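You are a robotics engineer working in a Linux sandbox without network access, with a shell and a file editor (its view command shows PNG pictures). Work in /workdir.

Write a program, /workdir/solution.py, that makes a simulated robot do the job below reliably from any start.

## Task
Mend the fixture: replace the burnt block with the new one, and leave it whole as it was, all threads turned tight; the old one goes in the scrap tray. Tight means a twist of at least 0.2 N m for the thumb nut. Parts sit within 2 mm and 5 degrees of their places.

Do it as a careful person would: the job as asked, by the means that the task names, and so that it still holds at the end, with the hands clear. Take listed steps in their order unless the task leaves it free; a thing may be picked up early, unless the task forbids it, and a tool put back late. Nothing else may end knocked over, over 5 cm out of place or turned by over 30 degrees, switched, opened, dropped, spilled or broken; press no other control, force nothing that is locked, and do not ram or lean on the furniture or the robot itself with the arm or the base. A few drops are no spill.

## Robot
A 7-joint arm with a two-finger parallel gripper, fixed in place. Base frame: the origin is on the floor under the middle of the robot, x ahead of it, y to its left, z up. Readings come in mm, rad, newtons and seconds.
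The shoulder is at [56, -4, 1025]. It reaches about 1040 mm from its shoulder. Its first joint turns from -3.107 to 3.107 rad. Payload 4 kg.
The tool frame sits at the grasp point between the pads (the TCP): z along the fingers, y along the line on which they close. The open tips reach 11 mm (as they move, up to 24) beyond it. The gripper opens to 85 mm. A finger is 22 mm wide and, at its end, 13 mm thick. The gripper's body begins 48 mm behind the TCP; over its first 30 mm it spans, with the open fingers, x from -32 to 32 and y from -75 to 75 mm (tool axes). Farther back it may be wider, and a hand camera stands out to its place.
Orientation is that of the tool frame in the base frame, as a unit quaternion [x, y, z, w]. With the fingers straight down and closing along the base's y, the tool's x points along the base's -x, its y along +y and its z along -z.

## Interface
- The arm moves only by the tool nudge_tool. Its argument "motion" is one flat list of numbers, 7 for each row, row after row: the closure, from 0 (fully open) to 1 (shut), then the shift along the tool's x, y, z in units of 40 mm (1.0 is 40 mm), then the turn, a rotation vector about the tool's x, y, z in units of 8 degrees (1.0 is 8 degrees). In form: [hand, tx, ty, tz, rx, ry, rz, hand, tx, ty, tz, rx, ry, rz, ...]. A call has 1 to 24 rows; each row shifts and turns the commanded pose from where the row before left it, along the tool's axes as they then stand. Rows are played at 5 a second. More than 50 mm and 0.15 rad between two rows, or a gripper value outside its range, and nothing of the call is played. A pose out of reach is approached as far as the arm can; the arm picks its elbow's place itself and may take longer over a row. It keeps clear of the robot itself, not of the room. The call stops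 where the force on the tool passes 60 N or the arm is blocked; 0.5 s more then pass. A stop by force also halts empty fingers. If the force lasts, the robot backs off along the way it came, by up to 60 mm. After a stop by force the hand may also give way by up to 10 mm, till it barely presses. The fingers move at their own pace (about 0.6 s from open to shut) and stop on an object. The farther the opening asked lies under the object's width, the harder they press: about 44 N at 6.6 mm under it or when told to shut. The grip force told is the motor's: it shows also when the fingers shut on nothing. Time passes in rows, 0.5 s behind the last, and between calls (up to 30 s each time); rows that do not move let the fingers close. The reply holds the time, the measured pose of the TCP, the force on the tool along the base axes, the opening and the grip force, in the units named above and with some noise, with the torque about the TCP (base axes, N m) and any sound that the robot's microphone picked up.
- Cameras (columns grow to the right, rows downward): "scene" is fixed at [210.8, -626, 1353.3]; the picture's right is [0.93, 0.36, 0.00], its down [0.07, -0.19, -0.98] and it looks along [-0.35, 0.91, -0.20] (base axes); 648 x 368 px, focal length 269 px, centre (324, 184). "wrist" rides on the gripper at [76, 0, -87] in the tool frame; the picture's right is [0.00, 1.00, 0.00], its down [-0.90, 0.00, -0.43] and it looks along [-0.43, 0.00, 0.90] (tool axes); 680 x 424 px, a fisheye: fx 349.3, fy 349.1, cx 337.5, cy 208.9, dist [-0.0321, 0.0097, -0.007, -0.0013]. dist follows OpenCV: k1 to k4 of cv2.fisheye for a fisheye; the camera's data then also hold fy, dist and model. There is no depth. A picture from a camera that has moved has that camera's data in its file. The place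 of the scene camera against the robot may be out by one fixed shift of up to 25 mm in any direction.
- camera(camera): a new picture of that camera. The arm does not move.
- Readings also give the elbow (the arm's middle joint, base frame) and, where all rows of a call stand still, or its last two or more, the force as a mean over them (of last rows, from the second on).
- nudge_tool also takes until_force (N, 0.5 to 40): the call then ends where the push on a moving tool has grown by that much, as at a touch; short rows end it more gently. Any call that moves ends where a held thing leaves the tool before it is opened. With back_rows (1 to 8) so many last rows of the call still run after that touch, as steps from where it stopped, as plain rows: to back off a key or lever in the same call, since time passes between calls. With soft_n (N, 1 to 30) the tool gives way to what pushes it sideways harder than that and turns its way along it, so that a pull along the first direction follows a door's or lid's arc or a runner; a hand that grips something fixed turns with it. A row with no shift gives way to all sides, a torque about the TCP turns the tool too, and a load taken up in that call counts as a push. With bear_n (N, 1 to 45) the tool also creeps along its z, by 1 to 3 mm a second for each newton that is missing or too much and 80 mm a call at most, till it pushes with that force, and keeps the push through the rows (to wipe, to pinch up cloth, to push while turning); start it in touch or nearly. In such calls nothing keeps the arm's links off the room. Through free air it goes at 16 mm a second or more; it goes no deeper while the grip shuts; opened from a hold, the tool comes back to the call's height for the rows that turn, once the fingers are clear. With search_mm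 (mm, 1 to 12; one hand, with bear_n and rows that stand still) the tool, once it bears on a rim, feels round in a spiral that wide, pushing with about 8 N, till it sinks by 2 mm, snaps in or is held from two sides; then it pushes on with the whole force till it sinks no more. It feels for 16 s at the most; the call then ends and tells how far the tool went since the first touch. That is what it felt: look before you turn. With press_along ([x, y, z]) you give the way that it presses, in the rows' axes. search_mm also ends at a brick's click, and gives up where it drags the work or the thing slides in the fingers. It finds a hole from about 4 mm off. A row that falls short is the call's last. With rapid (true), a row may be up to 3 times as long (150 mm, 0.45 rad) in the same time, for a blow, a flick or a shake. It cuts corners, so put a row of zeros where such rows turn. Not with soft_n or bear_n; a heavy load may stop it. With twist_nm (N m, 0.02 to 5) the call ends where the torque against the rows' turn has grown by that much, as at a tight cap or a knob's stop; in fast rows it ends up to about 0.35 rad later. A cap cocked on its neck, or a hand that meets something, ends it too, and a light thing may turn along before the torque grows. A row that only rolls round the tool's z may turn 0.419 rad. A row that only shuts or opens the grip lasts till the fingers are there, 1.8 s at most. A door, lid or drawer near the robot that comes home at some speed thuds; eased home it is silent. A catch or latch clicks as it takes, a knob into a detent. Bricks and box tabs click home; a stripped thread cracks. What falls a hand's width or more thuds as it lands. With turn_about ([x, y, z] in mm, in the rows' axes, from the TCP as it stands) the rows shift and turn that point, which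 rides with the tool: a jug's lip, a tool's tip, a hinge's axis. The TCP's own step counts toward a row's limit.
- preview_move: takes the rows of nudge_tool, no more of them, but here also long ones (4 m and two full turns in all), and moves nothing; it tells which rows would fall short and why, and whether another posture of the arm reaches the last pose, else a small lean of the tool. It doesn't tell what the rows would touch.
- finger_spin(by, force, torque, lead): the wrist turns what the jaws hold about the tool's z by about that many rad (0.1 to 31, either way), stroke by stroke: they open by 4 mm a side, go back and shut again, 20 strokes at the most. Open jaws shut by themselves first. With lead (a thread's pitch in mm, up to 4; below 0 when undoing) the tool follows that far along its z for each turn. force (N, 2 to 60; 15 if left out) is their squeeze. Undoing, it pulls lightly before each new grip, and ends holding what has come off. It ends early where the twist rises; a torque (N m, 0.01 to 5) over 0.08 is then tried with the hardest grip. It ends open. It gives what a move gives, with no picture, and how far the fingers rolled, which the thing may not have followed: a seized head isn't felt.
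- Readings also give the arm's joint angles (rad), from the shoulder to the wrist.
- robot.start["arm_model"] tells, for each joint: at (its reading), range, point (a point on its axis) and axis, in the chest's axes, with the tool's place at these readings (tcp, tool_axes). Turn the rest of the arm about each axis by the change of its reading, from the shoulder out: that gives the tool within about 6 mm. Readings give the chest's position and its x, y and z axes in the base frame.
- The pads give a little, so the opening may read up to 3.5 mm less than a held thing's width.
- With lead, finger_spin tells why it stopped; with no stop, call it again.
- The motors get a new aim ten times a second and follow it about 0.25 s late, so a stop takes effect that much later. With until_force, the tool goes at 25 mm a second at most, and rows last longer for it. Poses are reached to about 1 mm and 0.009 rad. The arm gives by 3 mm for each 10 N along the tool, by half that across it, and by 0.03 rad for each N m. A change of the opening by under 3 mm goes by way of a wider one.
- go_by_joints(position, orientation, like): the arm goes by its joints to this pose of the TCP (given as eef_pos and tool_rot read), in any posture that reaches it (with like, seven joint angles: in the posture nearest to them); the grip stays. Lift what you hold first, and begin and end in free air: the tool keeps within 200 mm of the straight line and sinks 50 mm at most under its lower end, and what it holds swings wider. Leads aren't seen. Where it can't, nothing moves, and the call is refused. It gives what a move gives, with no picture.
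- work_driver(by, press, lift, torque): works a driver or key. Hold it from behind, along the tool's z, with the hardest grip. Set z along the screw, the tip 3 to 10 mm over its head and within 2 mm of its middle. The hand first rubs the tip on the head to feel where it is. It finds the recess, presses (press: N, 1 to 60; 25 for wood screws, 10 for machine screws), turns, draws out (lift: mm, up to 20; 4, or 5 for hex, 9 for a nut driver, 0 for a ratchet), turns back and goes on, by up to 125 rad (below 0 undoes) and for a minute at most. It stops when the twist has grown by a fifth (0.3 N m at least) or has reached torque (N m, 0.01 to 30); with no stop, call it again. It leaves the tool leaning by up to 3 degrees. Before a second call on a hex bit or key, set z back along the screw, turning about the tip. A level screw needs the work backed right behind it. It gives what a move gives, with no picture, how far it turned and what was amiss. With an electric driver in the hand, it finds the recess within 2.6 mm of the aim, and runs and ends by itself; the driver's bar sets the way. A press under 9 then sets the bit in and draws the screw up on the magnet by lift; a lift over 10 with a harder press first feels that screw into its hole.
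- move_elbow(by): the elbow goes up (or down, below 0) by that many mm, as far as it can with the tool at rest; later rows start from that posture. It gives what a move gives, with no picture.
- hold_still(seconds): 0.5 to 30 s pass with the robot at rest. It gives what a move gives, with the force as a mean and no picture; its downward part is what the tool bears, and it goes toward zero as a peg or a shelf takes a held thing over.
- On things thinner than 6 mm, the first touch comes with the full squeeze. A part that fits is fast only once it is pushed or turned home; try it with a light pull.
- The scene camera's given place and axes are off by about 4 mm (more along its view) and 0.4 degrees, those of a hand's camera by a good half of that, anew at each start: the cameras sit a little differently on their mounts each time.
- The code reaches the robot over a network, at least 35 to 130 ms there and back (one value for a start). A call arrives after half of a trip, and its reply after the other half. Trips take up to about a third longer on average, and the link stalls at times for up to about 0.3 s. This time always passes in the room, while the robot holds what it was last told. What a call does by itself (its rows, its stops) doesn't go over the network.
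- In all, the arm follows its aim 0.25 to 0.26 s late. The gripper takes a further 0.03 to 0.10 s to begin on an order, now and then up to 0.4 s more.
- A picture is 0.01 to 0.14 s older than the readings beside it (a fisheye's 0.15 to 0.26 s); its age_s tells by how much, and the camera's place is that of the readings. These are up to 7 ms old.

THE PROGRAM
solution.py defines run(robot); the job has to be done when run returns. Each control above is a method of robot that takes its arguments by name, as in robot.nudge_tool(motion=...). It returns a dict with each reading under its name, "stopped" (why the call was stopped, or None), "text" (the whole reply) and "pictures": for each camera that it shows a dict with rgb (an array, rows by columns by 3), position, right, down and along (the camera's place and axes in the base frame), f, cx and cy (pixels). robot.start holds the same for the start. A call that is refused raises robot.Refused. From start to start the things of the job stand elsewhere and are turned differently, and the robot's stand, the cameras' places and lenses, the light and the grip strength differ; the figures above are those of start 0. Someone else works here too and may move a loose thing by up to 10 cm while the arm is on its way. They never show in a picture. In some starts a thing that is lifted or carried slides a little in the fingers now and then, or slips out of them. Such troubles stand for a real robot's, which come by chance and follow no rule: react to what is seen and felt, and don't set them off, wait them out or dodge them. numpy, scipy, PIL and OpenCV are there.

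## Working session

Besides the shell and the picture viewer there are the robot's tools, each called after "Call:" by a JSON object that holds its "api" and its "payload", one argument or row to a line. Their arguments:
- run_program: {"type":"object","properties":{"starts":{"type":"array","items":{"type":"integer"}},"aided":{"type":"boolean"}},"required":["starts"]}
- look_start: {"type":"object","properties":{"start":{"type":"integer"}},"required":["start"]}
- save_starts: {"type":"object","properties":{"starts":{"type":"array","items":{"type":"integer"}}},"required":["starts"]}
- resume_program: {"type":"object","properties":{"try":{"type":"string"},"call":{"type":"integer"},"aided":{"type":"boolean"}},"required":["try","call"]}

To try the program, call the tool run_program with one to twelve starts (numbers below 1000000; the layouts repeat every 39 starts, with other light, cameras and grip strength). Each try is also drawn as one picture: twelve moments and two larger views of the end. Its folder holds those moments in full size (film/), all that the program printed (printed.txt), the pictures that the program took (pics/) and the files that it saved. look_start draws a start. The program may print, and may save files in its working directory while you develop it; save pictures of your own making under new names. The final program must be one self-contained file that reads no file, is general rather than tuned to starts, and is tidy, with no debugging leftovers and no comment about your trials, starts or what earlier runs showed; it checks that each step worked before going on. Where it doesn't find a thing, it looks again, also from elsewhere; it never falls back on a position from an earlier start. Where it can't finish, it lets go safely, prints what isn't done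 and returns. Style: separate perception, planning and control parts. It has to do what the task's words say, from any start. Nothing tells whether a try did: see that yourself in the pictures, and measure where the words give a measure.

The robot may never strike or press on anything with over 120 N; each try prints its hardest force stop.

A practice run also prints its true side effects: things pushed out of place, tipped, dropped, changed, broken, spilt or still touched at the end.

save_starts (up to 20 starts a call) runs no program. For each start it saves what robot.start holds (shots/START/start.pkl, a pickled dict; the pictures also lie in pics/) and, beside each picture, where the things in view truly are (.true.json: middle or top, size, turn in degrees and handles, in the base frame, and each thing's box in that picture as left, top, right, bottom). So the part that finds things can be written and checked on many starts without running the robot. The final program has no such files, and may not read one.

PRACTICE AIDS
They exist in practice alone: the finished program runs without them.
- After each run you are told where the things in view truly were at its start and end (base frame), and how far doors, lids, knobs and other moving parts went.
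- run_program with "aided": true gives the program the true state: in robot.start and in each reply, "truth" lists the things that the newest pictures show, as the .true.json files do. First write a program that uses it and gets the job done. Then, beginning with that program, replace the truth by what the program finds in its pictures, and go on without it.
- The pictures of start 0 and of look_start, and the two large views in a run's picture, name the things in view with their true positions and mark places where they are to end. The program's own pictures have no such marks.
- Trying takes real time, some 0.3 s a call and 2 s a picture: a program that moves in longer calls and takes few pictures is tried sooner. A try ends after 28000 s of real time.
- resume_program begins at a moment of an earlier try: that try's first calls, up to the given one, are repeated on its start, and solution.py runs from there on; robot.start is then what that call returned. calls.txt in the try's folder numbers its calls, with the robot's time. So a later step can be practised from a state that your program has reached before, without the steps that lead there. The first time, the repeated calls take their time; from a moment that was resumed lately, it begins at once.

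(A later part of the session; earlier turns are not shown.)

Call:
{"api": "run_program", "payload": {
  "starts": [35,50,42,40,44,48]
}}

```text
start 35: the program ran to its end; ended at 701 s after 427 calls; force stops 0; side effects: none; picture: runs/013_start35/film.png
truly, at the start (base frame, mm): new block middle [439.0, 417.0, 763.0], turned -139.0 degrees; clamp plate middle [278.0, 462.0, 795.0], turned -45.0 degrees; thumb nut middle [245.0, 494.0, 807.0], turned -45.0 degrees; thumb nut middle [310.0, 429.0, 807.0], turned -45.0 degrees; burnt block middle [278.0, 462.0, 798.0], turned -45.0 degrees; scrap tray top [559.0, 300.0, 754.0], turned -16.0 degrees; leaflet middle [70.0, 788.0, 883.0], turned -32.0 degrees
truly, at the end (base frame, mm): new block middle [277.0, 462.0, 798.0], turned -45.0 degrees; clamp plate middle [277.0, 462.0, 795.0], turned -45.0 degrees; thumb nut middle [245.0, 494.0, 807.0], turned 175.0 degrees; thumb nut middle [310.0, 429.0, 807.0], turned -155.0 degrees; burnt block middle [558.0, 302.0, 767.0], turned -117.0 degrees; scrap tray top [559.0, 300.0, 754.0], turned -16.0 degrees; leaflet middle [70.0, 788.0, 883.0], turned -32.0 degrees; scrap tray middle [559.0, 300.0, 765.0], turned -16.0 degrees
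Stopped: the left thumb nut does not get tight. Not done: tighten the left thumb nut; tighten the right thumb nut; confirm that all parts are in their places.

start 50: the program ran to its end; ended at 816 s after 469 calls; force stops 0; side effects: none; picture: runs/013_start50/film.png
truly, at the start (base frame, mm): new block middle [413.0, 580.0, 763.0], turned -36.0 degrees; clamp plate middle [243.0, 639.0, 795.0], turned -45.0 degrees; thumb nut middle [210.0, 671.0, 807.0], turned -45.0 degrees; thumb nut middle [275.0, 606.0, 807.0], turned -45.0 degrees; burnt block middle [243.0, 639.0, 798.0], turned -45.0 degrees; scrap tray top [486.0, 464.0, 754.0], turned -42.0 degrees; scrap tray middle [486.0, 464.0, 765.0], turned -42.0 degrees
truly, at the end (base frame, mm): new block middle [243.0, 639.0, 798.0], turned -45.0 degrees; clamp plate middle [242.0, 638.0, 795.0], turned -45.0 degrees; thumb nut middle [210.0, 671.0, 807.0], turned -173.0 degrees; thumb nut middle [275.0, 606.0, 807.0], turned -161.0 degrees; burnt block middle [488.0, 461.0, 767.0], turned -77.0 degrees; scrap tray top [486.0, 463.0, 754.0], turned -42.0 degrees; scrap tray middle [486.0, 463.0, 765.0], turned -42.0 degrees; leaflet middle [-31.0, 1034.0, 883.0], turned -38.0 degrees
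Stopped: the left thumb nut does not get tight. Not done: tighten the left thumb nut; tighten the right thumb nut; confirm that all parts are in their places.

start 42: the program ran to its end; ended at 779 s after 477 calls; force stops 0; side effects: none; picture: runs/013_start42/film.png
truly, at the start (base frame, mm): new block middle [500.0, 404.0, 763.0], turned -20.0 degrees; clamp plate middle [313.0, 497.0, 795.0], turned -45.0 degrees; thumb nut middle [281.0, 530.0, 807.0], turned -45.0 degrees; thumb nut middle [346.0, 465.0, 807.0], turned -45.0 degrees; burnt block middle [313.0, 497.0, 798.0], turned -45.0 degrees; scrap tray top [633.0, 339.0, 754.0], turned -33.0 degrees
truly, at the end (base frame, mm): new block middle [313.0, 497.0, 798.0], turned -45.0 degrees; clamp plate middle [313.0, 496.0, 795.0], turned -45.0 degrees; thumb nut middle [281.0, 530.0, 807.0], turned 173.0 degrees; burnt block middle [618.0, 347.0, 767.0], turned -119.0 degrees; scrap tray top [633.0, 339.0, 754.0], turned -33.0 degrees; leaflet middle [86.0, 869.0, 883.0], turned -35.0 degrees; scrap tray middle [633.0, 339.0, 765.0], turned -33.0 degrees
Stopped: the left thumb nut does not get tight. Not done: tighten the left thumb nut; tighten the right thumb nut; confirm that all parts are in their places.

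start 40: the program ran to its end; ended at 767 s after 437 calls; force stops 0; side effects: none; picture: runs/013_start40/film.png
truly, at the start (base frame, mm): new block middle [384.0, 529.0, 763.0], turned -113.0 degrees; clamp plate middle [207.0, 532.0, 795.0], turned -45.0 degrees; thumb nut middle [175.0, 565.0, 807.0], turned -45.0 degrees; thumb nut middle [240.0, 500.0, 807.0], turned -45.0 degrees; burnt block middle [207.0, 532.0, 798.0], turned -45.0 degrees; scrap tray top [442.0, 359.0, 754.0], turned -71.0 degrees; scrap tray middle [442.0, 359.0, 765.0], turned -71.0 degrees
truly, at the end (base frame, mm): new block middle [207.0, 532.0, 798.0], turned -45.0 degrees; clamp plate middle [207.0, 532.0, 795.0], turned -46.0 degrees; thumb nut middle [175.0, 565.0, 807.0], turned -165.0 degrees; thumb nut middle [240.0, 500.0, 807.0], turned -159.0 degrees; burnt block middle [445.0, 354.0, 767.0], turned -76.0 degrees; scrap tray top [442.0, 359.0, 754.0], turned -71.0 degrees; leaflet middle [8.0, 870.0, 883.0], turned -35.0 degrees; scrap tray middle [442.0, 359.0, 765.0], turned -71.0 degrees
Stopped: the left thumb nut does not get tight. Not done: tighten the left thumb nut; tighten the right thumb nut; confirm that all parts are in their places.

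start 44: the program ran to its end; ended at 740 s after 426 calls; force stops 0; side effects: none; picture: runs/013_start44/film.png
truly, at the start (base frame, mm): new block middle [448.0, 596.0, 763.0], turned -71.0 degrees; clamp plate middle [278.0, 603.0, 795.0], turned -45.0 degrees; thumb nut middle [245.0, 636.0, 807.0], turned -45.0 degrees; thumb nut middle [310.0, 571.0, 807.0], turned -45.0 degrees; burnt block middle [278.0, 603.0, 798.0], turned -45.0 degrees; scrap tray top [568.0, 490.0, 754.0], turned -61.0 degrees
truly, at the end (base frame, mm): new block middle [278.0, 603.0, 798.0], turned -45.0 degrees; clamp plate middle [277.0, 603.0, 795.0], turned -45.0 degrees; thumb nut middle [245.0, 636.0, 807.0], turned -175.0 degrees; thumb nut middle [310.0, 571.0, 807.0], turned -163.0 degrees; burnt block middle [570.0, 488.0, 767.0], turned -71.0 degrees; scrap tray top [568.0, 490.0, 754.0], turned -61.0 degrees; scrap tray middle [568.0, 490.0, 765.0], turned -61.0 degrees; leaflet middle [16.0, 981.0, 883.0], turned -35.0 degrees
Stopped: the left thumb nut does not get tight. Not done: tighten the left thumb nut; tighten the right thumb nut; confirm that all parts are in their places.

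start 48: the program ran to its end; ended at 527 s after 275 calls; force stops 0; side effects: none; picture: runs/013_start48/film.png
truly, at the start (base frame, mm): new block middle [382.0, 349.0, 763.0], turned -154.0 degrees; clamp plate middle [278.0, 462.0, 795.0], turned -45.0 degrees; thumb nut middle [245.0, 494.0, 807.0], turned -45.0 degrees; thumb nut middle [310.0, 429.0, 807.0], turned -45.0 degrees; burnt block middle [278.0, 462.0, 798.0], turned -45.0 degrees; scrap tray top [514.0, 322.0, 754.0], turned -34.0 degrees; scrap tray middle [514.0, 322.0, 765.0], turned -34.0 degrees
truly, at the end (base frame, mm): new block middle [276.0, 464.0, 803.0], turned 135.0 degrees; clamp plate middle [314.0, 498.0, 796.0], turned -45.0 degrees; thumb nut middle [314.0, 549.0, 793.0], turned -141.0 degrees; thumb nut middle [365.0, 499.0, 793.0], turned -136.0 degrees; burnt block middle [513.0, 322.0, 767.0], turned -74.0 degrees; scrap tray top [514.0, 322.0, 754.0], turned -34.0 degrees; scrap tray middle [514.0, 322.0, 765.0], turned -34.0 degrees; leaflet middle [85.0, 775.0, 883.0], turned -32.0 degrees
Stopped: the new block could not be put in its place. Not done: put the new block on its pins; put the clamp plate back; screw on the left thumb nut; screw on the right thumb nut; tighten the left thumb nut; tighten the right thumb nut; confirm that all parts are in their places.
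```

```bash
cd /workdir && wc -l src/*.py && ls runs | tail -20
```

```text
   68 src/10_geometry.py
  150 src/20_models.py
  178 src/30_perception.py
   59 src/35_parts.py
   84 src/40_planning.py
  123 src/50_control.py
  472 src/60_job.py
 1134 total
010_start44
010_start45
010_start46
010_start47
010_start48
010_start49
010_start50
011_start40
011_start42
011_start50
012_start35
012_start40
012_start42
012_start50
013_start35
013_start40
013_start42
013_start44
013_start48
013_start50
```

```bash
cd /workdir && cat src/10_geometry.py src/20_models.py
```

```text
"""Mend the fixture: swap its burnt block for the new one and screw the clamp plate down again.

Lengths are in mm, angles in rad, poses are 4 x 4 matrices in the robot's base frame.
The parts of this file: geometry, models of the parts, perception, planning, control, the job.
"""
import cv2
import numpy as np
from scipy.spatial.transform import Rotation

# ----------------------------------------------------------------------------------------------
# Geometry
# ----------------------------------------------------------------------------------------------

UP = np.array([0.0, 0.0, 1.0])
DEG = np.pi / 180


def pose(place=(0, 0, 0), turn=(0, 0, 0)):
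    """A pose from a place and a rotation vector or matrix."""
    turn = np.asarray(turn, float)
    result = np.eye(4)
    result[:3, :3] = turn if turn.ndim == 2 else Rotation.from_rotvec(turn).as_matrix()
    result[:3, 3] = place
    return result


def level(x, y, z, yaw=0.0):
    return pose((x, y, z), (0, 0, yaw))


def inverse(frame):
    return pose(-frame[:3, :3].T @ frame[:3, 3], frame[:3, :3].T)


def apply(frame, points):
    return np.asarray(points, float) @ frame[:3, :3].T + frame[:3, 3]


def shifted(frame, shift):
    return pose(frame[:3, 3] + shift, frame[:3, :3])


def rotvec(matrix):
    return Rotation.from_matrix(matrix[:3, :3]).as_rotvec()


def heading(vector):
    return np.arctan2(vector[1], vector[0])


def tilt(frame):
    """The angle between a frame's z axis and the vertical, upward."""
    return np.arccos(np.clip(frame[2, 2], -1, 1))


def wrap(angle, period=2 * np.pi):
    return (angle + period / 2) % period - period / 2


def unit(vectors):
    return vectors / np.maximum(np.linalg.norm(vectors, axis=-1, keepdims=True), 1e-9)


def apart(a, b):
    """The level distance between two poses."""
    return np.hypot(*(a[:2, 3] - b[:2, 3]))


# ----------------------------------------------------------------------------------------------
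# Models of the parts
#
# A loose part's frame lies in the middle of its underside, x along its length. The fixture's
# frame lies on its deck between the two studs, x along the plate, y toward the copper ring.
# ----------------------------------------------------------------------------------------------

STUD_X, STUD_TOP, PIN_TOP = 46.0, 26.0, 9.0
PLATE_Z, NUT_Z, GUIDE_TOP = 5.9, 13.8, 7.0
DECK = (-75.0, 75.0, -22.0, 150.0)
DECK_HEIGHT = 35.0
RING = (0.0, 84.0, 0.8)
PITCH, THREAD_LENGTH = 1.0, 6.5
TRAY_FLOOR, TRAY_RIM = 4.0, 30.0
FINGER_REACH, FINGER_WIDTH, FINGER_THICKNESS = 23.5, 22.0, 13.0


def circle(centre, radius, count):
    """Points and tangents along a level circle."""
    angles = (np.arange(count) + 0.5) * 2 * np.pi / count
    spokes = np.column_stack([np.cos(angles), np.sin(angles), np.zeros(count)])
    return np.array(centre) + radius * spokes, np.cross(UP, spokes)


def line(start, end, spacing):
    """Points and tangents along a straight edge, without its corners."""
    start, way = np.array(start, float), np.subtract(end, start)
    count = max(2, int(np.linalg.norm(way) / spacing))
    return start + np.linspace(0, 1, count + 2)[1:-1, None] * way, np.tile(unit(way), (count, 1))


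def rectangle(x0, x1, y0, y1, z, spacing):
    corners = [(x0, y0, z), (x1, y0, z), (x1, y1, z), (x0, y1, z)]
    return [line(corners[i - 1], corners[i], spacing) for i in range(4)]


def rim(radius, z, side):
    """A circle round the z axis that is an edge only on its near (1) or its far (-1) side."""
    points, tangents = circle((0, 0, z), radius, 48)
    return points, tangents, side * np.cross(tangents, UP)


def box(x0, x1, y0, y1, z0, z1):
    """A convex solid as outward normals and their offsets."""
    return np.vstack([np.eye(3), -np.eye(3)]), np.array([x1, y1, z1, -x0, -y0, -z0], float)


def drum(radius, z0, z1, x=0.0):
    spokes = circle((0, 0, 0), 1.0, 16)[0]
    return np.vstack([spokes, UP, -UP]), np.r_[radius + x * spokes[:, 0], z1, -z0]


class Shape:
    """The edges by which a rigid thing is seen and the convex solids with which it hides."""

    def __init__(self, edges, solids):
        self.points = np.vstack([edge[0] for edge in edges] or [np.zeros((0, 3))])
        self.tangents = np.vstack([edge[1] for edge in edges] or [np.zeros((0, 3))])
        self.facing = np.vstack([edge[2] if len(edge) > 2 else 0 * edge[0] for edge in edges] or [np.zeros((0, 3))])
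        self.solids = solids

    def hides(self, eye, points):
        """Which points cannot be seen from the eye; all in the shape's own frame."""
        hidden = np.zeros(len(points), bool)
        for normals, offsets in self.solids:
            rate = (eye - points) @ normals.T + 1e-9
            crossing = (offsets - 0.3 - points @ normals.T) / rate
            hidden |= np.where(rate < 0, crossing, 0).max(1) < np.where(rate > 0, crossing, 1).min(1)
        return hidden


def fixture_shape():
    """The fixture as it is met, with the plate and the nuts on."""
    edges = [circle(RING, 21.8, 40), circle(RING, 8.0, 20)]
    solids = [box(-60, 60, -18, 18, 0, NUT_Z - 0.3), box(-11, 11, -9, 9, 0, 23)]
    for side in (-1, 1):
        edges.append(circle((side * STUD_X, 0, NUT_Z + 16.8), 3.45, 16))
        edges.append(line((-32, side * 17.9, NUT_Z - 0.1), (32, side * 17.9, NUT_Z - 0.1), 3))
        solids.append(drum(13.5, NUT_Z + 7, NUT_Z + 16.6, side * STUD_X))
        for y in (32.15, 105.15):
            edges += rectangle(side * 45.1, side * 54.85, y, y + 29.7, GUIDE_TOP, 3)
    return Shape(edges, solids)


def nut_shape():
    edges = [circle((0, 0, 16.9), 3.65, 32), rim(13.4, 16.9, 1), rim(13.85, 16.3, -1), rim(13.8, 8.2, 1),
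             circle((0, 0, 0), 3.4, 16), circle((0, 0, 0), 7.5, 24)]
    return Shape(edges, [drum(13.2, 8.2, 16.3), drum(7.5, 0, 8.7)])


def plate_shape():
    edges = rectangle(-59.9, 59.9, -17.9, 17.9, 7.8, 3) + rectangle(-11.6, 11.6, -9.7, 9.7, 7.8, 2)
    edges += [circle((side * STUD_X, 0, 7.8), 3.7, 20) for side in (-1, 1)]
    return Shape(edges, [box(-60, 60, -18, 18, 0, 7.8)])


def block_shape():
    edges = rectangle(-26, 26, -11, 11, 6, 2) + rectangle(-26, 26, -11, 11, 0, 2)
    for side in (-1, 1):
        edges += [circle((side * 19, 0, z), 2.4, 14) for z in (0, 6)]
        edges += [line((-9, side * 9, 22), (9, side * 9, 22), 2),
                  line((side * 11, -7, 22), (side * 11, 7, 22), 2)]
    return Shape(edges, [box(-26, 26, -11, 11, 0, 6), box(-11, 11, -9, 9, 5, 22)])


def tray_shape():
    return Shape(rectangle(-59, 59, -74, 74, TRAY_RIM, 5), [])


def hand_shape(gap):
    """The fingers with their links and the gripper's body, in the tool frame."""
    inner = gap / 2
    tip = FINGER_REACH - 12 * (gap / 85) ** 3
    solids = [box(-34, 34, -75, 75, -90, -46)]
    for y0, y1, x, z in ((inner - 1.5, inner + 15, 12.5, tip + 1), (inner + 3, inner + 45, 21, tip - 26)):
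        solids += [box(-x, x, y0, y1, -50, z), box(-x, x, -y1, -y0, -50, z)]
    return Shape([], solids)


class Kind:
    """How a kind of part looks and how it is gripped.

    outline: length and width as seen from above, at the height 'seen_at'; top: its height;
    colour: ranges of hue in degrees, saturation and value; symmetry: the turn about z after
    which it is the same; widths: what the fingers span across and along it; tips: how far over
    its underside the fingertips end.
    """

    def __init__(self, shape, outline, seen_at, top, colour, symmetry, widths=(), tips=0.0):
        self.shape, self.outline, self.seen_at, self.top = shape, outline, seen_at, top
        self.colour, self.symmetry, self.widths, self.tips = colour, symmetry, widths, tips


RED = ((-25, 13), (0.40, 1), (0.15, 1))
ORANGE = ((14, 46), (0.50, 1), (0.20, 1))
YELLOW = ((32, 70), (0.50, 1), (0.20, 1))
COPPER = ((0, 70), (0.10, 1), (0.10, 1))
BROWN = ((-40, 45), (0.10, 0.75), (0.03, 0.45))
BLUE = ((203, 245), (0.22, 1), (0.12, 1))
TEAL = ((130, 203), (0.15, 1), (0.10, 1))
GREY = ((-60, 300), (0, 0.24), (0.22, 1))

FIXTURE = fixture_shape()
NUT = Kind(nut_shape(), (25, 25), 13, 17, RED, 0, (27,), 6.0)
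PLATE = Kind(plate_shape(), (120, 36), 8, 8, GREY, np.pi, (36,), -2.5)
NEW_BLOCK = Kind(block_shape(), (52, 22), 6, 26, ORANGE, np.pi, (18, 22), 9.5)
OLD_BLOCK = Kind(block_shape(), (52, 22), 6, 26, BROWN, np.pi, (18, 22), 9.5)
TRAY = Kind(tray_shape(), (120, 150), TRAY_RIM, TRAY_RIM, YELLOW, np.pi)
```

```bash
cd /workdir && cat src/30_perception.py src/35_parts.py
```

```text
# ----------------------------------------------------------------------------------------------
# Perception
# ----------------------------------------------------------------------------------------------

MOUNT_DOUBT = np.array([3.0, 3.0, 4.0, 0.005, 0.005, 0.005])
EDGE_CONTRAST = 7.0


class View:
    """One picture of the fisheye hand camera, with the places of the camera and the tool."""

    def __init__(self, picture, tool, gap, mount_error):
        self.rgb = picture["rgb"].astype(np.float32)
        self.hsv = cv2.cvtColor(cv2.GaussianBlur(self.rgb, (0, 0), 0.7) / 255, cv2.COLOR_RGB2HSV)
        axes = np.column_stack([picture["right"], picture["down"], picture["along"]])
        self.stated = pose(picture["position"], rotvec(axes))
        self.camera = self.stated @ mount_error
        self.focal = np.array([picture["f"], picture["fy"]])
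        self.centre = np.array([picture["cx"], picture["cy"]])
        self.lens = np.r_[np.asarray(picture["dist"])[::-1], 1.0]
        self.tool, self.hand = tool, hand_shape(gap)

    def pixels(self, local):
        """Pixels of points given in the camera's frame."""
        radius = np.hypot(local[..., 0], local[..., 1])
        angle = np.minimum(np.arctan2(radius, local[..., 2]), 1.3)
        scale = angle * np.polyval(self.lens, angle ** 2) / np.maximum(radius, 1e-9)
        return local[..., :2] * scale[..., None] * self.focal + self.centre

    def project(self, points):
        return self.pixels(apply(inverse(self.camera), points))

    def ray(self, pixel):
        offset = (np.asarray(pixel) - self.centre) / self.focal
        angle = bent = np.linalg.norm(offset)
        for _ in range(8):
            angle = bent / np.polyval(self.lens, angle ** 2)
        return self.camera[:3, :3] @ np.r_[unit(offset) * np.sin(angle), np.cos(angle)]

    def inside(self, pixels):
        size = np.array(self.rgb.shape[1::-1])
        in_lens = np.linalg.norm((pixels - self.centre) / self.focal, axis=-1) < 0.97
        return in_lens & np.all((pixels > 4) & (pixels < size - 5), axis=-1)

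    def sees(self, points, things=()):
        """Which points are in the picture and behind neither the hand nor one of the things."""
        seen = self.inside(self.project(points))
        for shape, place in [(self.hand, self.tool), *things]:
            local = inverse(place)
            seen &= ~shape.hides(apply(local, self.camera[:3, 3]), apply(local, points))
        return seen

    def mask(self, colour):
        (hue0, hue1), (sat0, sat1), (val0, val1) = colour
        hue, sat, val = cv2.split(self.hsv)
        hit = (hue - hue0) % 360 <= hue1 - hue0
        hit &= (sat >= sat0) & (sat <= sat1) & (val >= val0) & (val <= val1 + 0.01)
        return hit.astype(np.float32)

    def share(self, colour, points, things=()):
        """The share of the points in sight that show the colour; 0 if hardly any is in sight."""
        seen = self.sees(points, things)
        if seen.mean() < 0.2:
            return 0.0
        return float(sample(self.mask(colour), self.project(points[seen])[None]).mean())


def sample(image, pixels, smooth=cv2.INTER_LINEAR):
    return cv2.remap(image, pixels.astype(np.float32), None, smooth)


def edges_in_sight(view, shape, place, others):
    eye = apply(inverse(place), view.camera[:3, 3])
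    facing = ((eye - shape.points) * shape.facing).sum(1) >= 0
    return facing & view.sees(apply(place, shape.points), [(shape, place), *others])


def edge_normals(view, in_camera, points, tangents):
    pixels = view.pixels(apply(in_camera, points))
    along = unit(view.pixels(apply(in_camera, points + 0.1 * tangents)) - pixels)
    return pixels, along[:, ::-1] * [1, -1]


def nearest_edges(view, pixels, normals, reach):
    """For each pixel, the offset along its normal to the clearest edge near it, and its contrast."""
    steps = np.arange(-reach - 1.5, reach + 1.6, 0.5)
    lines = pixels[:, None] + steps[:, None] * normals[:, None]
    beside = 0.7 * normals[:, None, ::-1] * [1, -1]
    profile = sum(sample(view.rgb, lines + k * beside, cv2.INTER_CUBIC) for k in (-1, 0, 1)) / 3
    slope = np.linalg.norm(profile[:, 2:] - profile[:, :-2], axis=2)
    before, here, after, steps = slope[:, :-2], slope[:, 1:-1], slope[:, 2:], steps[2:-2]
    peaks = np.where((here >= before) & (here >= after), here, 0)
    best = np.arange(len(pixels)), (peaks * np.exp(-(steps / reach) ** 2)).argmax(1)
    bend = np.minimum(before[best] - 2 * here[best] + after[best], -1e-6)
    return steps[best[1]] + np.clip(0.25 * (before[best] - after[best]) / bend, -0.5, 0.5), peaks[best]


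def match_edges(view, shape, in_camera, reach, others):
    """The shape's edge points in sight, where the picture shows them, and how clearly."""
    seen = edges_in_sight(view, shape, view.camera @ in_camera, others)
    if not seen.any():
        return np.zeros((0, 3)), np.zeros((0, 2)), np.zeros((0, 2)), np.zeros(0)
    pixels, normals = edge_normals(view, in_camera, shape.points[seen], shape.tangents[seen])
    offsets, contrast = nearest_edges(view, pixels, normals, reach)
    weights = np.clip(contrast / EDGE_CONTRAST - 1, 0, 1)
    return shape.points[seen], pixels + offsets[:, None] * normals, normals, weights


def fit_edges(views, shape, in_camera, doubt, reaches, others=()):
    """Least squares over unknowns x, expected 0 +- doubt, that lay a shape's edges on the views'.

    in_camera(x, view) is the shape's pose in that camera. Returns x and the share of the edge
    points in sight that ended on an edge of the picture.
    """
    def misses(x):
        return np.concatenate([((view.pixels(apply(in_camera(x, view), points)) - found) * normals).sum(1)
                               for view, (points, found, normals, _) in zip(views, matches)])

    x = np.zeros(len(doubt))
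    for reach in reaches:
        matches = [match_edges(view, shape, in_camera(x, view), reach, others) for view in views]
        clear = np.concatenate([match[3] for match in matches])
        if len(clear) < 20:
            return x, 0.0
        miss = misses(x)
        slopes = np.column_stack([(misses(x + 1e-3 * step) - miss) / 1e-3 for step in np.diag(doubt)])
        for _ in range(4):
            weighted = slopes.T * (clear / (1 + (miss / (0.25 * reach)) ** 2))
            step = -np.linalg.solve(weighted @ slopes + np.eye(len(x)), weighted @ miss + x / doubt)
            x, miss = x + step * doubt, miss + slopes @ step
    return x, float(np.mean(clear * (np.abs(miss) < 1.0)))


def nudged(place, x):
    """A pose shifted by x[:3] and turned by x[3:] about its origin, along the outer frame's axes."""
    return pose(place[:3, 3] + x[:3], pose(turn=x[3:])[:3, :3] @ place[:3, :3])


def fit_pose(views, shape, guess, doubt, others=(), reaches=(5, 3, 2, 2)):
    """The pose near the guess that suits the views best, and the share of edges that agree."""
    x, support = fit_edges(views, shape, lambda x, view: inverse(view.camera) @ nudged(guess, x),
                           np.array(doubt, float), reaches, others)
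    return nudged(guess, x), support


def find_fixture(view):
    """Poses at which the view shows two red nuts, the copper ring and the blue deck, best first."""
    count, _, stats, centres = cv2.connectedComponentsWithStats(view.mask(RED).astype(np.uint8))
    largest = sorted(range(1, count), key=lambda i: -stats[i, cv2.CC_STAT_AREA])[:12]
    rays = [view.ray(centres[i]) for i in largest if stats[i, cv2.CC_STAT_AREA] > 40]
    drops = [ray / -ray[2] for ray in rays if ray[2] < -0.3]
    ring, deck = circle(RING, 15, 16)[0], circle(RING, 34, 16)[0]
    found = []
    for left in drops:
        for right in drops:
            depth = 2 * STUD_X / max(np.linalg.norm(right - left), 1e-6)
            if not 80 < depth < 900:
                continue
            middle = view.camera[:3, 3] + depth * (left + right) / 2 - (NUT_Z + 12) * UP
            guess = level(*middle, heading(right - left))
            if min(view.share(COPPER, apply(guess, ring)), view.share(BLUE, apply(guess, deck))) > 0.5:
                found.append(fit_pose([view], FIXTURE, guess, (8, 8, 20, 1e-4, 1e-4, 0.1), (), (6, 4, 3, 2, 2)))
    return [place for place, support in sorted(found, key=lambda f: -f[1]) if support > 0.5]


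def calibrate(views, guess):
    """The fixture's pose and the error of the camera's stated place, from views all round it."""
    def fixture(x):
        return nudged(guess, np.r_[x[:3], 0, 0, x[3]])

    def in_camera(x, view):
        return inverse(view.stated @ pose(x[4:7], x[7:])) @ fixture(x)

    doubt = np.r_[10, 10, 10, 0.05, MOUNT_DOUBT]
    x, support = fit_edges(views, FIXTURE, in_camera, doubt, (14, 12, 9, 7, 5, 3, 2, 2))
    return fixture(x), pose(x[4:7], x[7:]), support


def outline_kernel(outline, yaw, scale):
    """A filter that rewards colour inside a turned rectangle and punishes it in a band round it."""
    half, band = np.array(outline) / 2, 9.0
    reach = int(np.linalg.norm(half + band) / scale) + 1
    x, y = np.meshgrid(*[np.arange(-reach, reach + 1) * scale] * 2)
    beyond = np.maximum(np.abs(x * np.cos(yaw) + y * np.sin(yaw)) - half[0],
                        np.abs(y * np.cos(yaw) - x * np.sin(yaw)) - half[1])
    inner, outer = beyond < 0, (beyond > 3) & (beyond < band)
    return (inner / inner.sum() - 0.7 * outer / outer.sum()).astype(np.float32)


def colour_patches(view, kind, floor, middle, radius):
    """Level poses on the floor, near the middle, where a patch has the kind's colour and outline."""
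    scale = 3.0 if kind is TRAY else 1.5
    steps = np.arange(-radius, radius + 1, scale)
    x, y = np.meshgrid(middle[0] + steps, middle[1] + steps)
    pixels = view.project(np.dstack([x, y, np.full_like(x, floor + kind.seen_at)]))
    top_view = sample(view.mask(kind.colour), pixels) * view.inside(pixels)
    yaws = np.arange(0, max(kind.symmetry, 0.01), 7.5 * DEG)
    scores = np.array([cv2.filter2D(top_view, -1, outline_kernel(kind.outline, yaw, scale),
                                    borderType=cv2.BORDER_CONSTANT) for yaw in yaws])
    best, found = scores.max(0), []
    while best.max() > 0.35 and len(found) < 4:
        at = np.unravel_index(best.argmax(), best.shape)
        found.append(level(x[at], y[at], floor, yaws[scores[:, at[0], at[1]].argmax()]))
        best[np.hypot(x - x[at], y - y[at]) < 0.8 * min(kind.outline)] = 0
    return found


def fit_resting(views, kind, guess, others=()):
    """The best pose near a guess that keeps its height and slope, and its edge support."""
    doubt = (4, 4, 0.3, 0.003, 0.003, 0.1 if kind.symmetry else 1e-4)
    starts = [(0, 0), (2.5, 0), (-2.5, 0), (0, 2.5), (0, -2.5)]
    fits = [fit_pose(views, kind.shape, shifted(guess, (x, y, 0)), doubt, others) for x, y in starts]
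    return max(fits, key=lambda fit: fit[1])


def slid(grip, x):
    """A held part's pose in the tool frame after a shift and a turn about the middle of the grip."""
    middle = pose((0, 0, FINGER_REACH - 6))
    return middle @ nudged(inverse(middle) @ grip, np.array(x, float))


def fit_held(view, kind, grip, reaches=(6, 4, 3, 2, 2)):
    """The held part's pose in the tool frame, near the given one, and its edge support."""
    doubt = np.array([3, 0.5, 0.3, 0.005, 0.02, 0.01])
    x, support = fit_edges([view], kind.shape, lambda x, v: inverse(v.camera) @ v.tool @ slid(grip, x),
                           doubt, reaches)
    return slid(grip, x), support


def find_slide(view, kind, grip):
    """The best of the grips to which a part can slide or swing between the pads, and its support."""
    grips = [slid(grip, (x, 0, z, 0, swing * DEG, 0))
             for x in range(-9, 10, 3) for z in (-3, 0, 3, 6, 9) for swing in range(-30, 31, 6)]
    grips.sort(key=lambda start: -fit_held(view, kind, start, (4, 2))[1])
    return max(((start, fit_held(view, kind, start)[1]) for start in grips[:8]), key=lambda fit: fit[1])
```

```bash
cd /workdir && cat src/40_planning.py src/50_control.py
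```

```text
# ----------------------------------------------------------------------------------------------
# Planning
# ----------------------------------------------------------------------------------------------

SWEEP = 135 * DEG
BEARING_LIMIT = 150 * DEG


def tool_down(place, camera_heading, lean=0.0):
    """The tool pointing down, its camera on the side given; with lean the fingers swing that way."""
    return level(*place, camera_heading) @ pose(turn=(np.pi, 0, 0)) @ pose(turn=(0, lean, 0))


class Reach:
    """Which poses the arm can take, judged from its model."""

    def __init__(self, start):
        model = start["arm_model"]
        joints = np.array(model["point"])
        self.shoulder = np.array(start["chest position"]) + [*joints[0, :2], joints[1, 2]]
        self.length = np.linalg.norm(joints[3] - joints[1]) + np.linalg.norm(joints[5] - joints[3]) - 8
        self.hand = np.linalg.norm(joints[5] - model["tcp"])

    def outward(self, place):
        return heading(place - self.shoulder)

    def bearing(self, tool):
        """Where the camera stands, counted from straight outward; the wrist ends near a half turn."""
        return wrap(heading(tool[:3, 0]) - self.outward(tool[:3, 3]))

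    def allows(self, tool):
        return np.linalg.norm(apply(tool, (0, 0, -self.hand)) - self.shoulder) <= self.length

    def leaned(self, tool):
        """The pose, leaned toward the robot about the fingertips as far as the reach demands."""
        tips = apply(tool, (0, 0, FINGER_REACH))
        axis = unit(np.cross(tips - self.shoulder, UP))
        for angle in np.arange(0, 45, 0.5) * DEG:
            turned = pose(tips, axis * angle) @ shifted(tool, -tips)
            if self.allows(turned):
                break
        return turned


def grasps(kind, place, floor, reach, bearing):
    """The ways to grip a part as (tool pose, width), with the bearing to aim for if it is round."""
    tips = max(place[2, 3] + kind.tips, floor + 1.5)
    point = np.r_[apply(place, (0, 0, max(kind.tips, 0) + 3))[:2], tips + FINGER_REACH]
    if not kind.symmetry:
        ways = [(reach.outward(point) + bearing + k * 15 * DEG, kind.widths[0]) for k in range(-6, 7)]
    else:
        ways = [(heading(place[:3, 0]) + k * np.pi / 2 + half, width)
                for k, width in enumerate(kind.widths) for half in (0, np.pi)]
    tools = [(tool_down(point, way), width) for way, width in ways]
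    return [(reach.leaned(tool), width) for tool, width in tools if abs(reach.bearing(tool)) < BEARING_LIMIT]


def finger_room(tool, gap, obstacles):
    """The least distance, up to 10 mm, from the open fingers to the obstacles."""
    points = [(x, side * (gap / 2 + y), FINGER_REACH - back) for x in (-11, 0, 11) for side in (-1, 1)
              for y, back in ((0, 0), (6, 0), (FINGER_THICKNESS, 0), (16, 12), (22, 26))]
    points = apply(tool, points)
    room = 10.0
    for shape, place in obstacles:
        local = apply(inverse(place), points)
        for normals, offsets in shape.solids:
            room = min(room, (local @ normals.T - offsets).max(1).min())
    return room


def squared_up(kind, grip):
    """A part's pose in the tool frame once the pads have brought it to their middle and their planes."""
    across = grip[1, :3] * (np.abs(grip[1, :3]) == np.abs(grip[1, :3]).max() if kind.symmetry else [1, 1, 0])
    turn = np.cross(grip[:3, :3] @ unit(across), (0, 1, 0))
    grip = slid(grip, (0, 0, 0, *turn))
    return shifted(grip, (0, -apply(grip, (0, 0, kind.top / 2))[1], 0))


def equal_places(kind, place):
    """The poses in which a part looks and works as it does in this one."""
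    step = kind.symmetry or 10 * DEG
    return [place @ level(0, 0, 0, yaw) for yaw in np.arange(0, 2 * np.pi - 0.01, step)]


# ----------------------------------------------------------------------------------------------
# Control
# ----------------------------------------------------------------------------------------------

FULL_GAP = 85.0


class Unfinished(Exception):
    """The job cannot go on."""


class Stopped(Unfinished):
    """A move ended early or a step did not work out; it may be tried again."""


class Arm:
    """Moves the tool, always starting from its measured pose."""

    def __init__(self, robot):
        self.robot, self.reading = robot, robot.start
        self.reach = Reach(robot.start)
        self.closure = 0.0
        self.mount_error = np.eye(4)

    @property
    def tool(self):
        return pose(self.reading["eef_pos"], Rotation.from_quat(self.reading["tool_rot"]).as_matrix())

    @property
    def gap(self):
        return self.reading["finger_gap"]

    @property
    def bearing(self):
        last_joint = self.reading["joint angles"][6]
        return last_joint + wrap(self.reach.bearing(self.tool) - last_joint)

    def holds(self, width):
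        return abs(self.gap - width) < 4.5 and self.reading["grip_force"] > 5

    def row(self, shift=(0, 0, 0), turn=(0, 0, 0)):
        return [self.closure, *(np.asarray(shift) / 40), *(np.asarray(turn) / (8 * DEG))]

    def rows_between(self, start, goal, step):
        turn = rotvec(inverse(start) @ goal)
        way = goal[:3, 3] - start[:3, 3]
        count = int(max(np.linalg.norm(way) / step, np.linalg.norm(turn) / 0.14)) + 1
        axes = [start[:3, :3] @ pose(turn=turn * k / count)[:3, :3] for k in range(count)]
        return [self.row(now.T @ way / count, turn / count) for now in axes]

    def rows_to_roll(self, angle, rise=0.0, step=0.41):
        """Rows that turn the tool anticlockwise, seen from above, while it rises."""
        count = int(abs(angle) / step) + 1
        return [self.row((0, 0, -rise / count), (0, 0, -angle / count))] * count

    def play(self, rows, **options):
        """Plays the rows and tells whether they ran to their end."""
        for first in range(0, len(rows), 24):
            motion = [float(value) for row in rows[first:first + 24] for value in row]
            self.reading = self.robot.nudge_tool(motion=motion, **options)
            if self.reading["stopped"] or "out of reach" in self.reading["text"]:
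                return False
        return True

    def move(self, goal, step=40.0, **options):
        """A straight move, after a roll the way round that the wrist allows."""
        roll = self.reach.bearing(goal) - self.bearing
        roll = roll if abs(roll) > 0.4 else 0.0
        rows = self.rows_to_roll(roll) if roll else []
        return self.play(rows + self.rows_between(self.tool @ level(0, 0, 0, -roll), goal, step), **options)

    def travel(self, goal, clear_height, step=40.0):
        """Goes to the goal by way of a height at which nothing is in the way."""
        now = self.tool
        if apart(now, goal) > 6 or np.linalg.norm(rotvec(inverse(now) @ goal)) > 0.1:
            if now[2, 3] < clear_height - 2:
                self.move(self.reach.leaned(shifted(now, (clear_height - now[2, 3]) * UP)), step)
            if goal[2, 3] < clear_height - 2:
                self.arrive(self.reach.leaned(shifted(goal, (clear_height - goal[2, 3]) * UP)), step)
        self.arrive(goal, step)

    def arrive(self, goal, step):
        if not self.move(goal, step) or np.linalg.norm(self.tool[:3, 3] - goal[:3, 3]) > 8:
            raise Stopped(self.reading["stopped"] or "the arm fell short of its aim")

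    def trim(self, goal, tolerance, tries=8):
        """Takes out what is left of a move's error, in steps smaller than that error."""
        for _ in range(tries):
            error = inverse(self.tool) @ goal
            shift, turn = error[:3, 3], rotvec(error)
            there = np.hypot(*shift[:2]) < tolerance and abs(shift[2]) < 1 and np.linalg.norm(turn) < 0.008
            if there or np.linalg.norm(self.reading["wrist_force"]) > 6:
                return
            self.play([self.row(0.7 * shift, 0.7 * turn), self.row()])

    def go_vertically(self, rise, force, step):
        """Moves up or down till the force is felt; tells whether the whole way was free."""
        now = self.tool
        return self.play(self.rows_between(now, shifted(now, rise * UP), step), until_force=force)

    def feel_for_hole(self):
        down = self.tool[:3, :3].T @ -UP
        self.play([self.row()] * 2, bear_n=8.0, search_mm=4.0, press_along=[float(x) for x in down])

    def ask_gap(self, gap):
        """Sets the opening that the next rows ask for."""
        self.closure = float(np.clip(1 - gap / FULL_GAP, 0, 1))

    def set_gap(self, gap):
        self.ask_gap(gap)
        self.play([self.row()])

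    def look(self):
        """A view from the hand camera, taken once the joints have come to rest."""
        for _ in range(6):
            before = np.array(self.reading["joint angles"])
            self.reading = self.robot.hold_still(seconds=0.5)
            if np.abs(self.reading["joint angles"] - before).max() < 0.0025:
                break
        picture = self.robot.camera(camera="wrist")["pictures"]["wrist"]
        return View(picture, self.tool, self.gap, self.mount_error)
```

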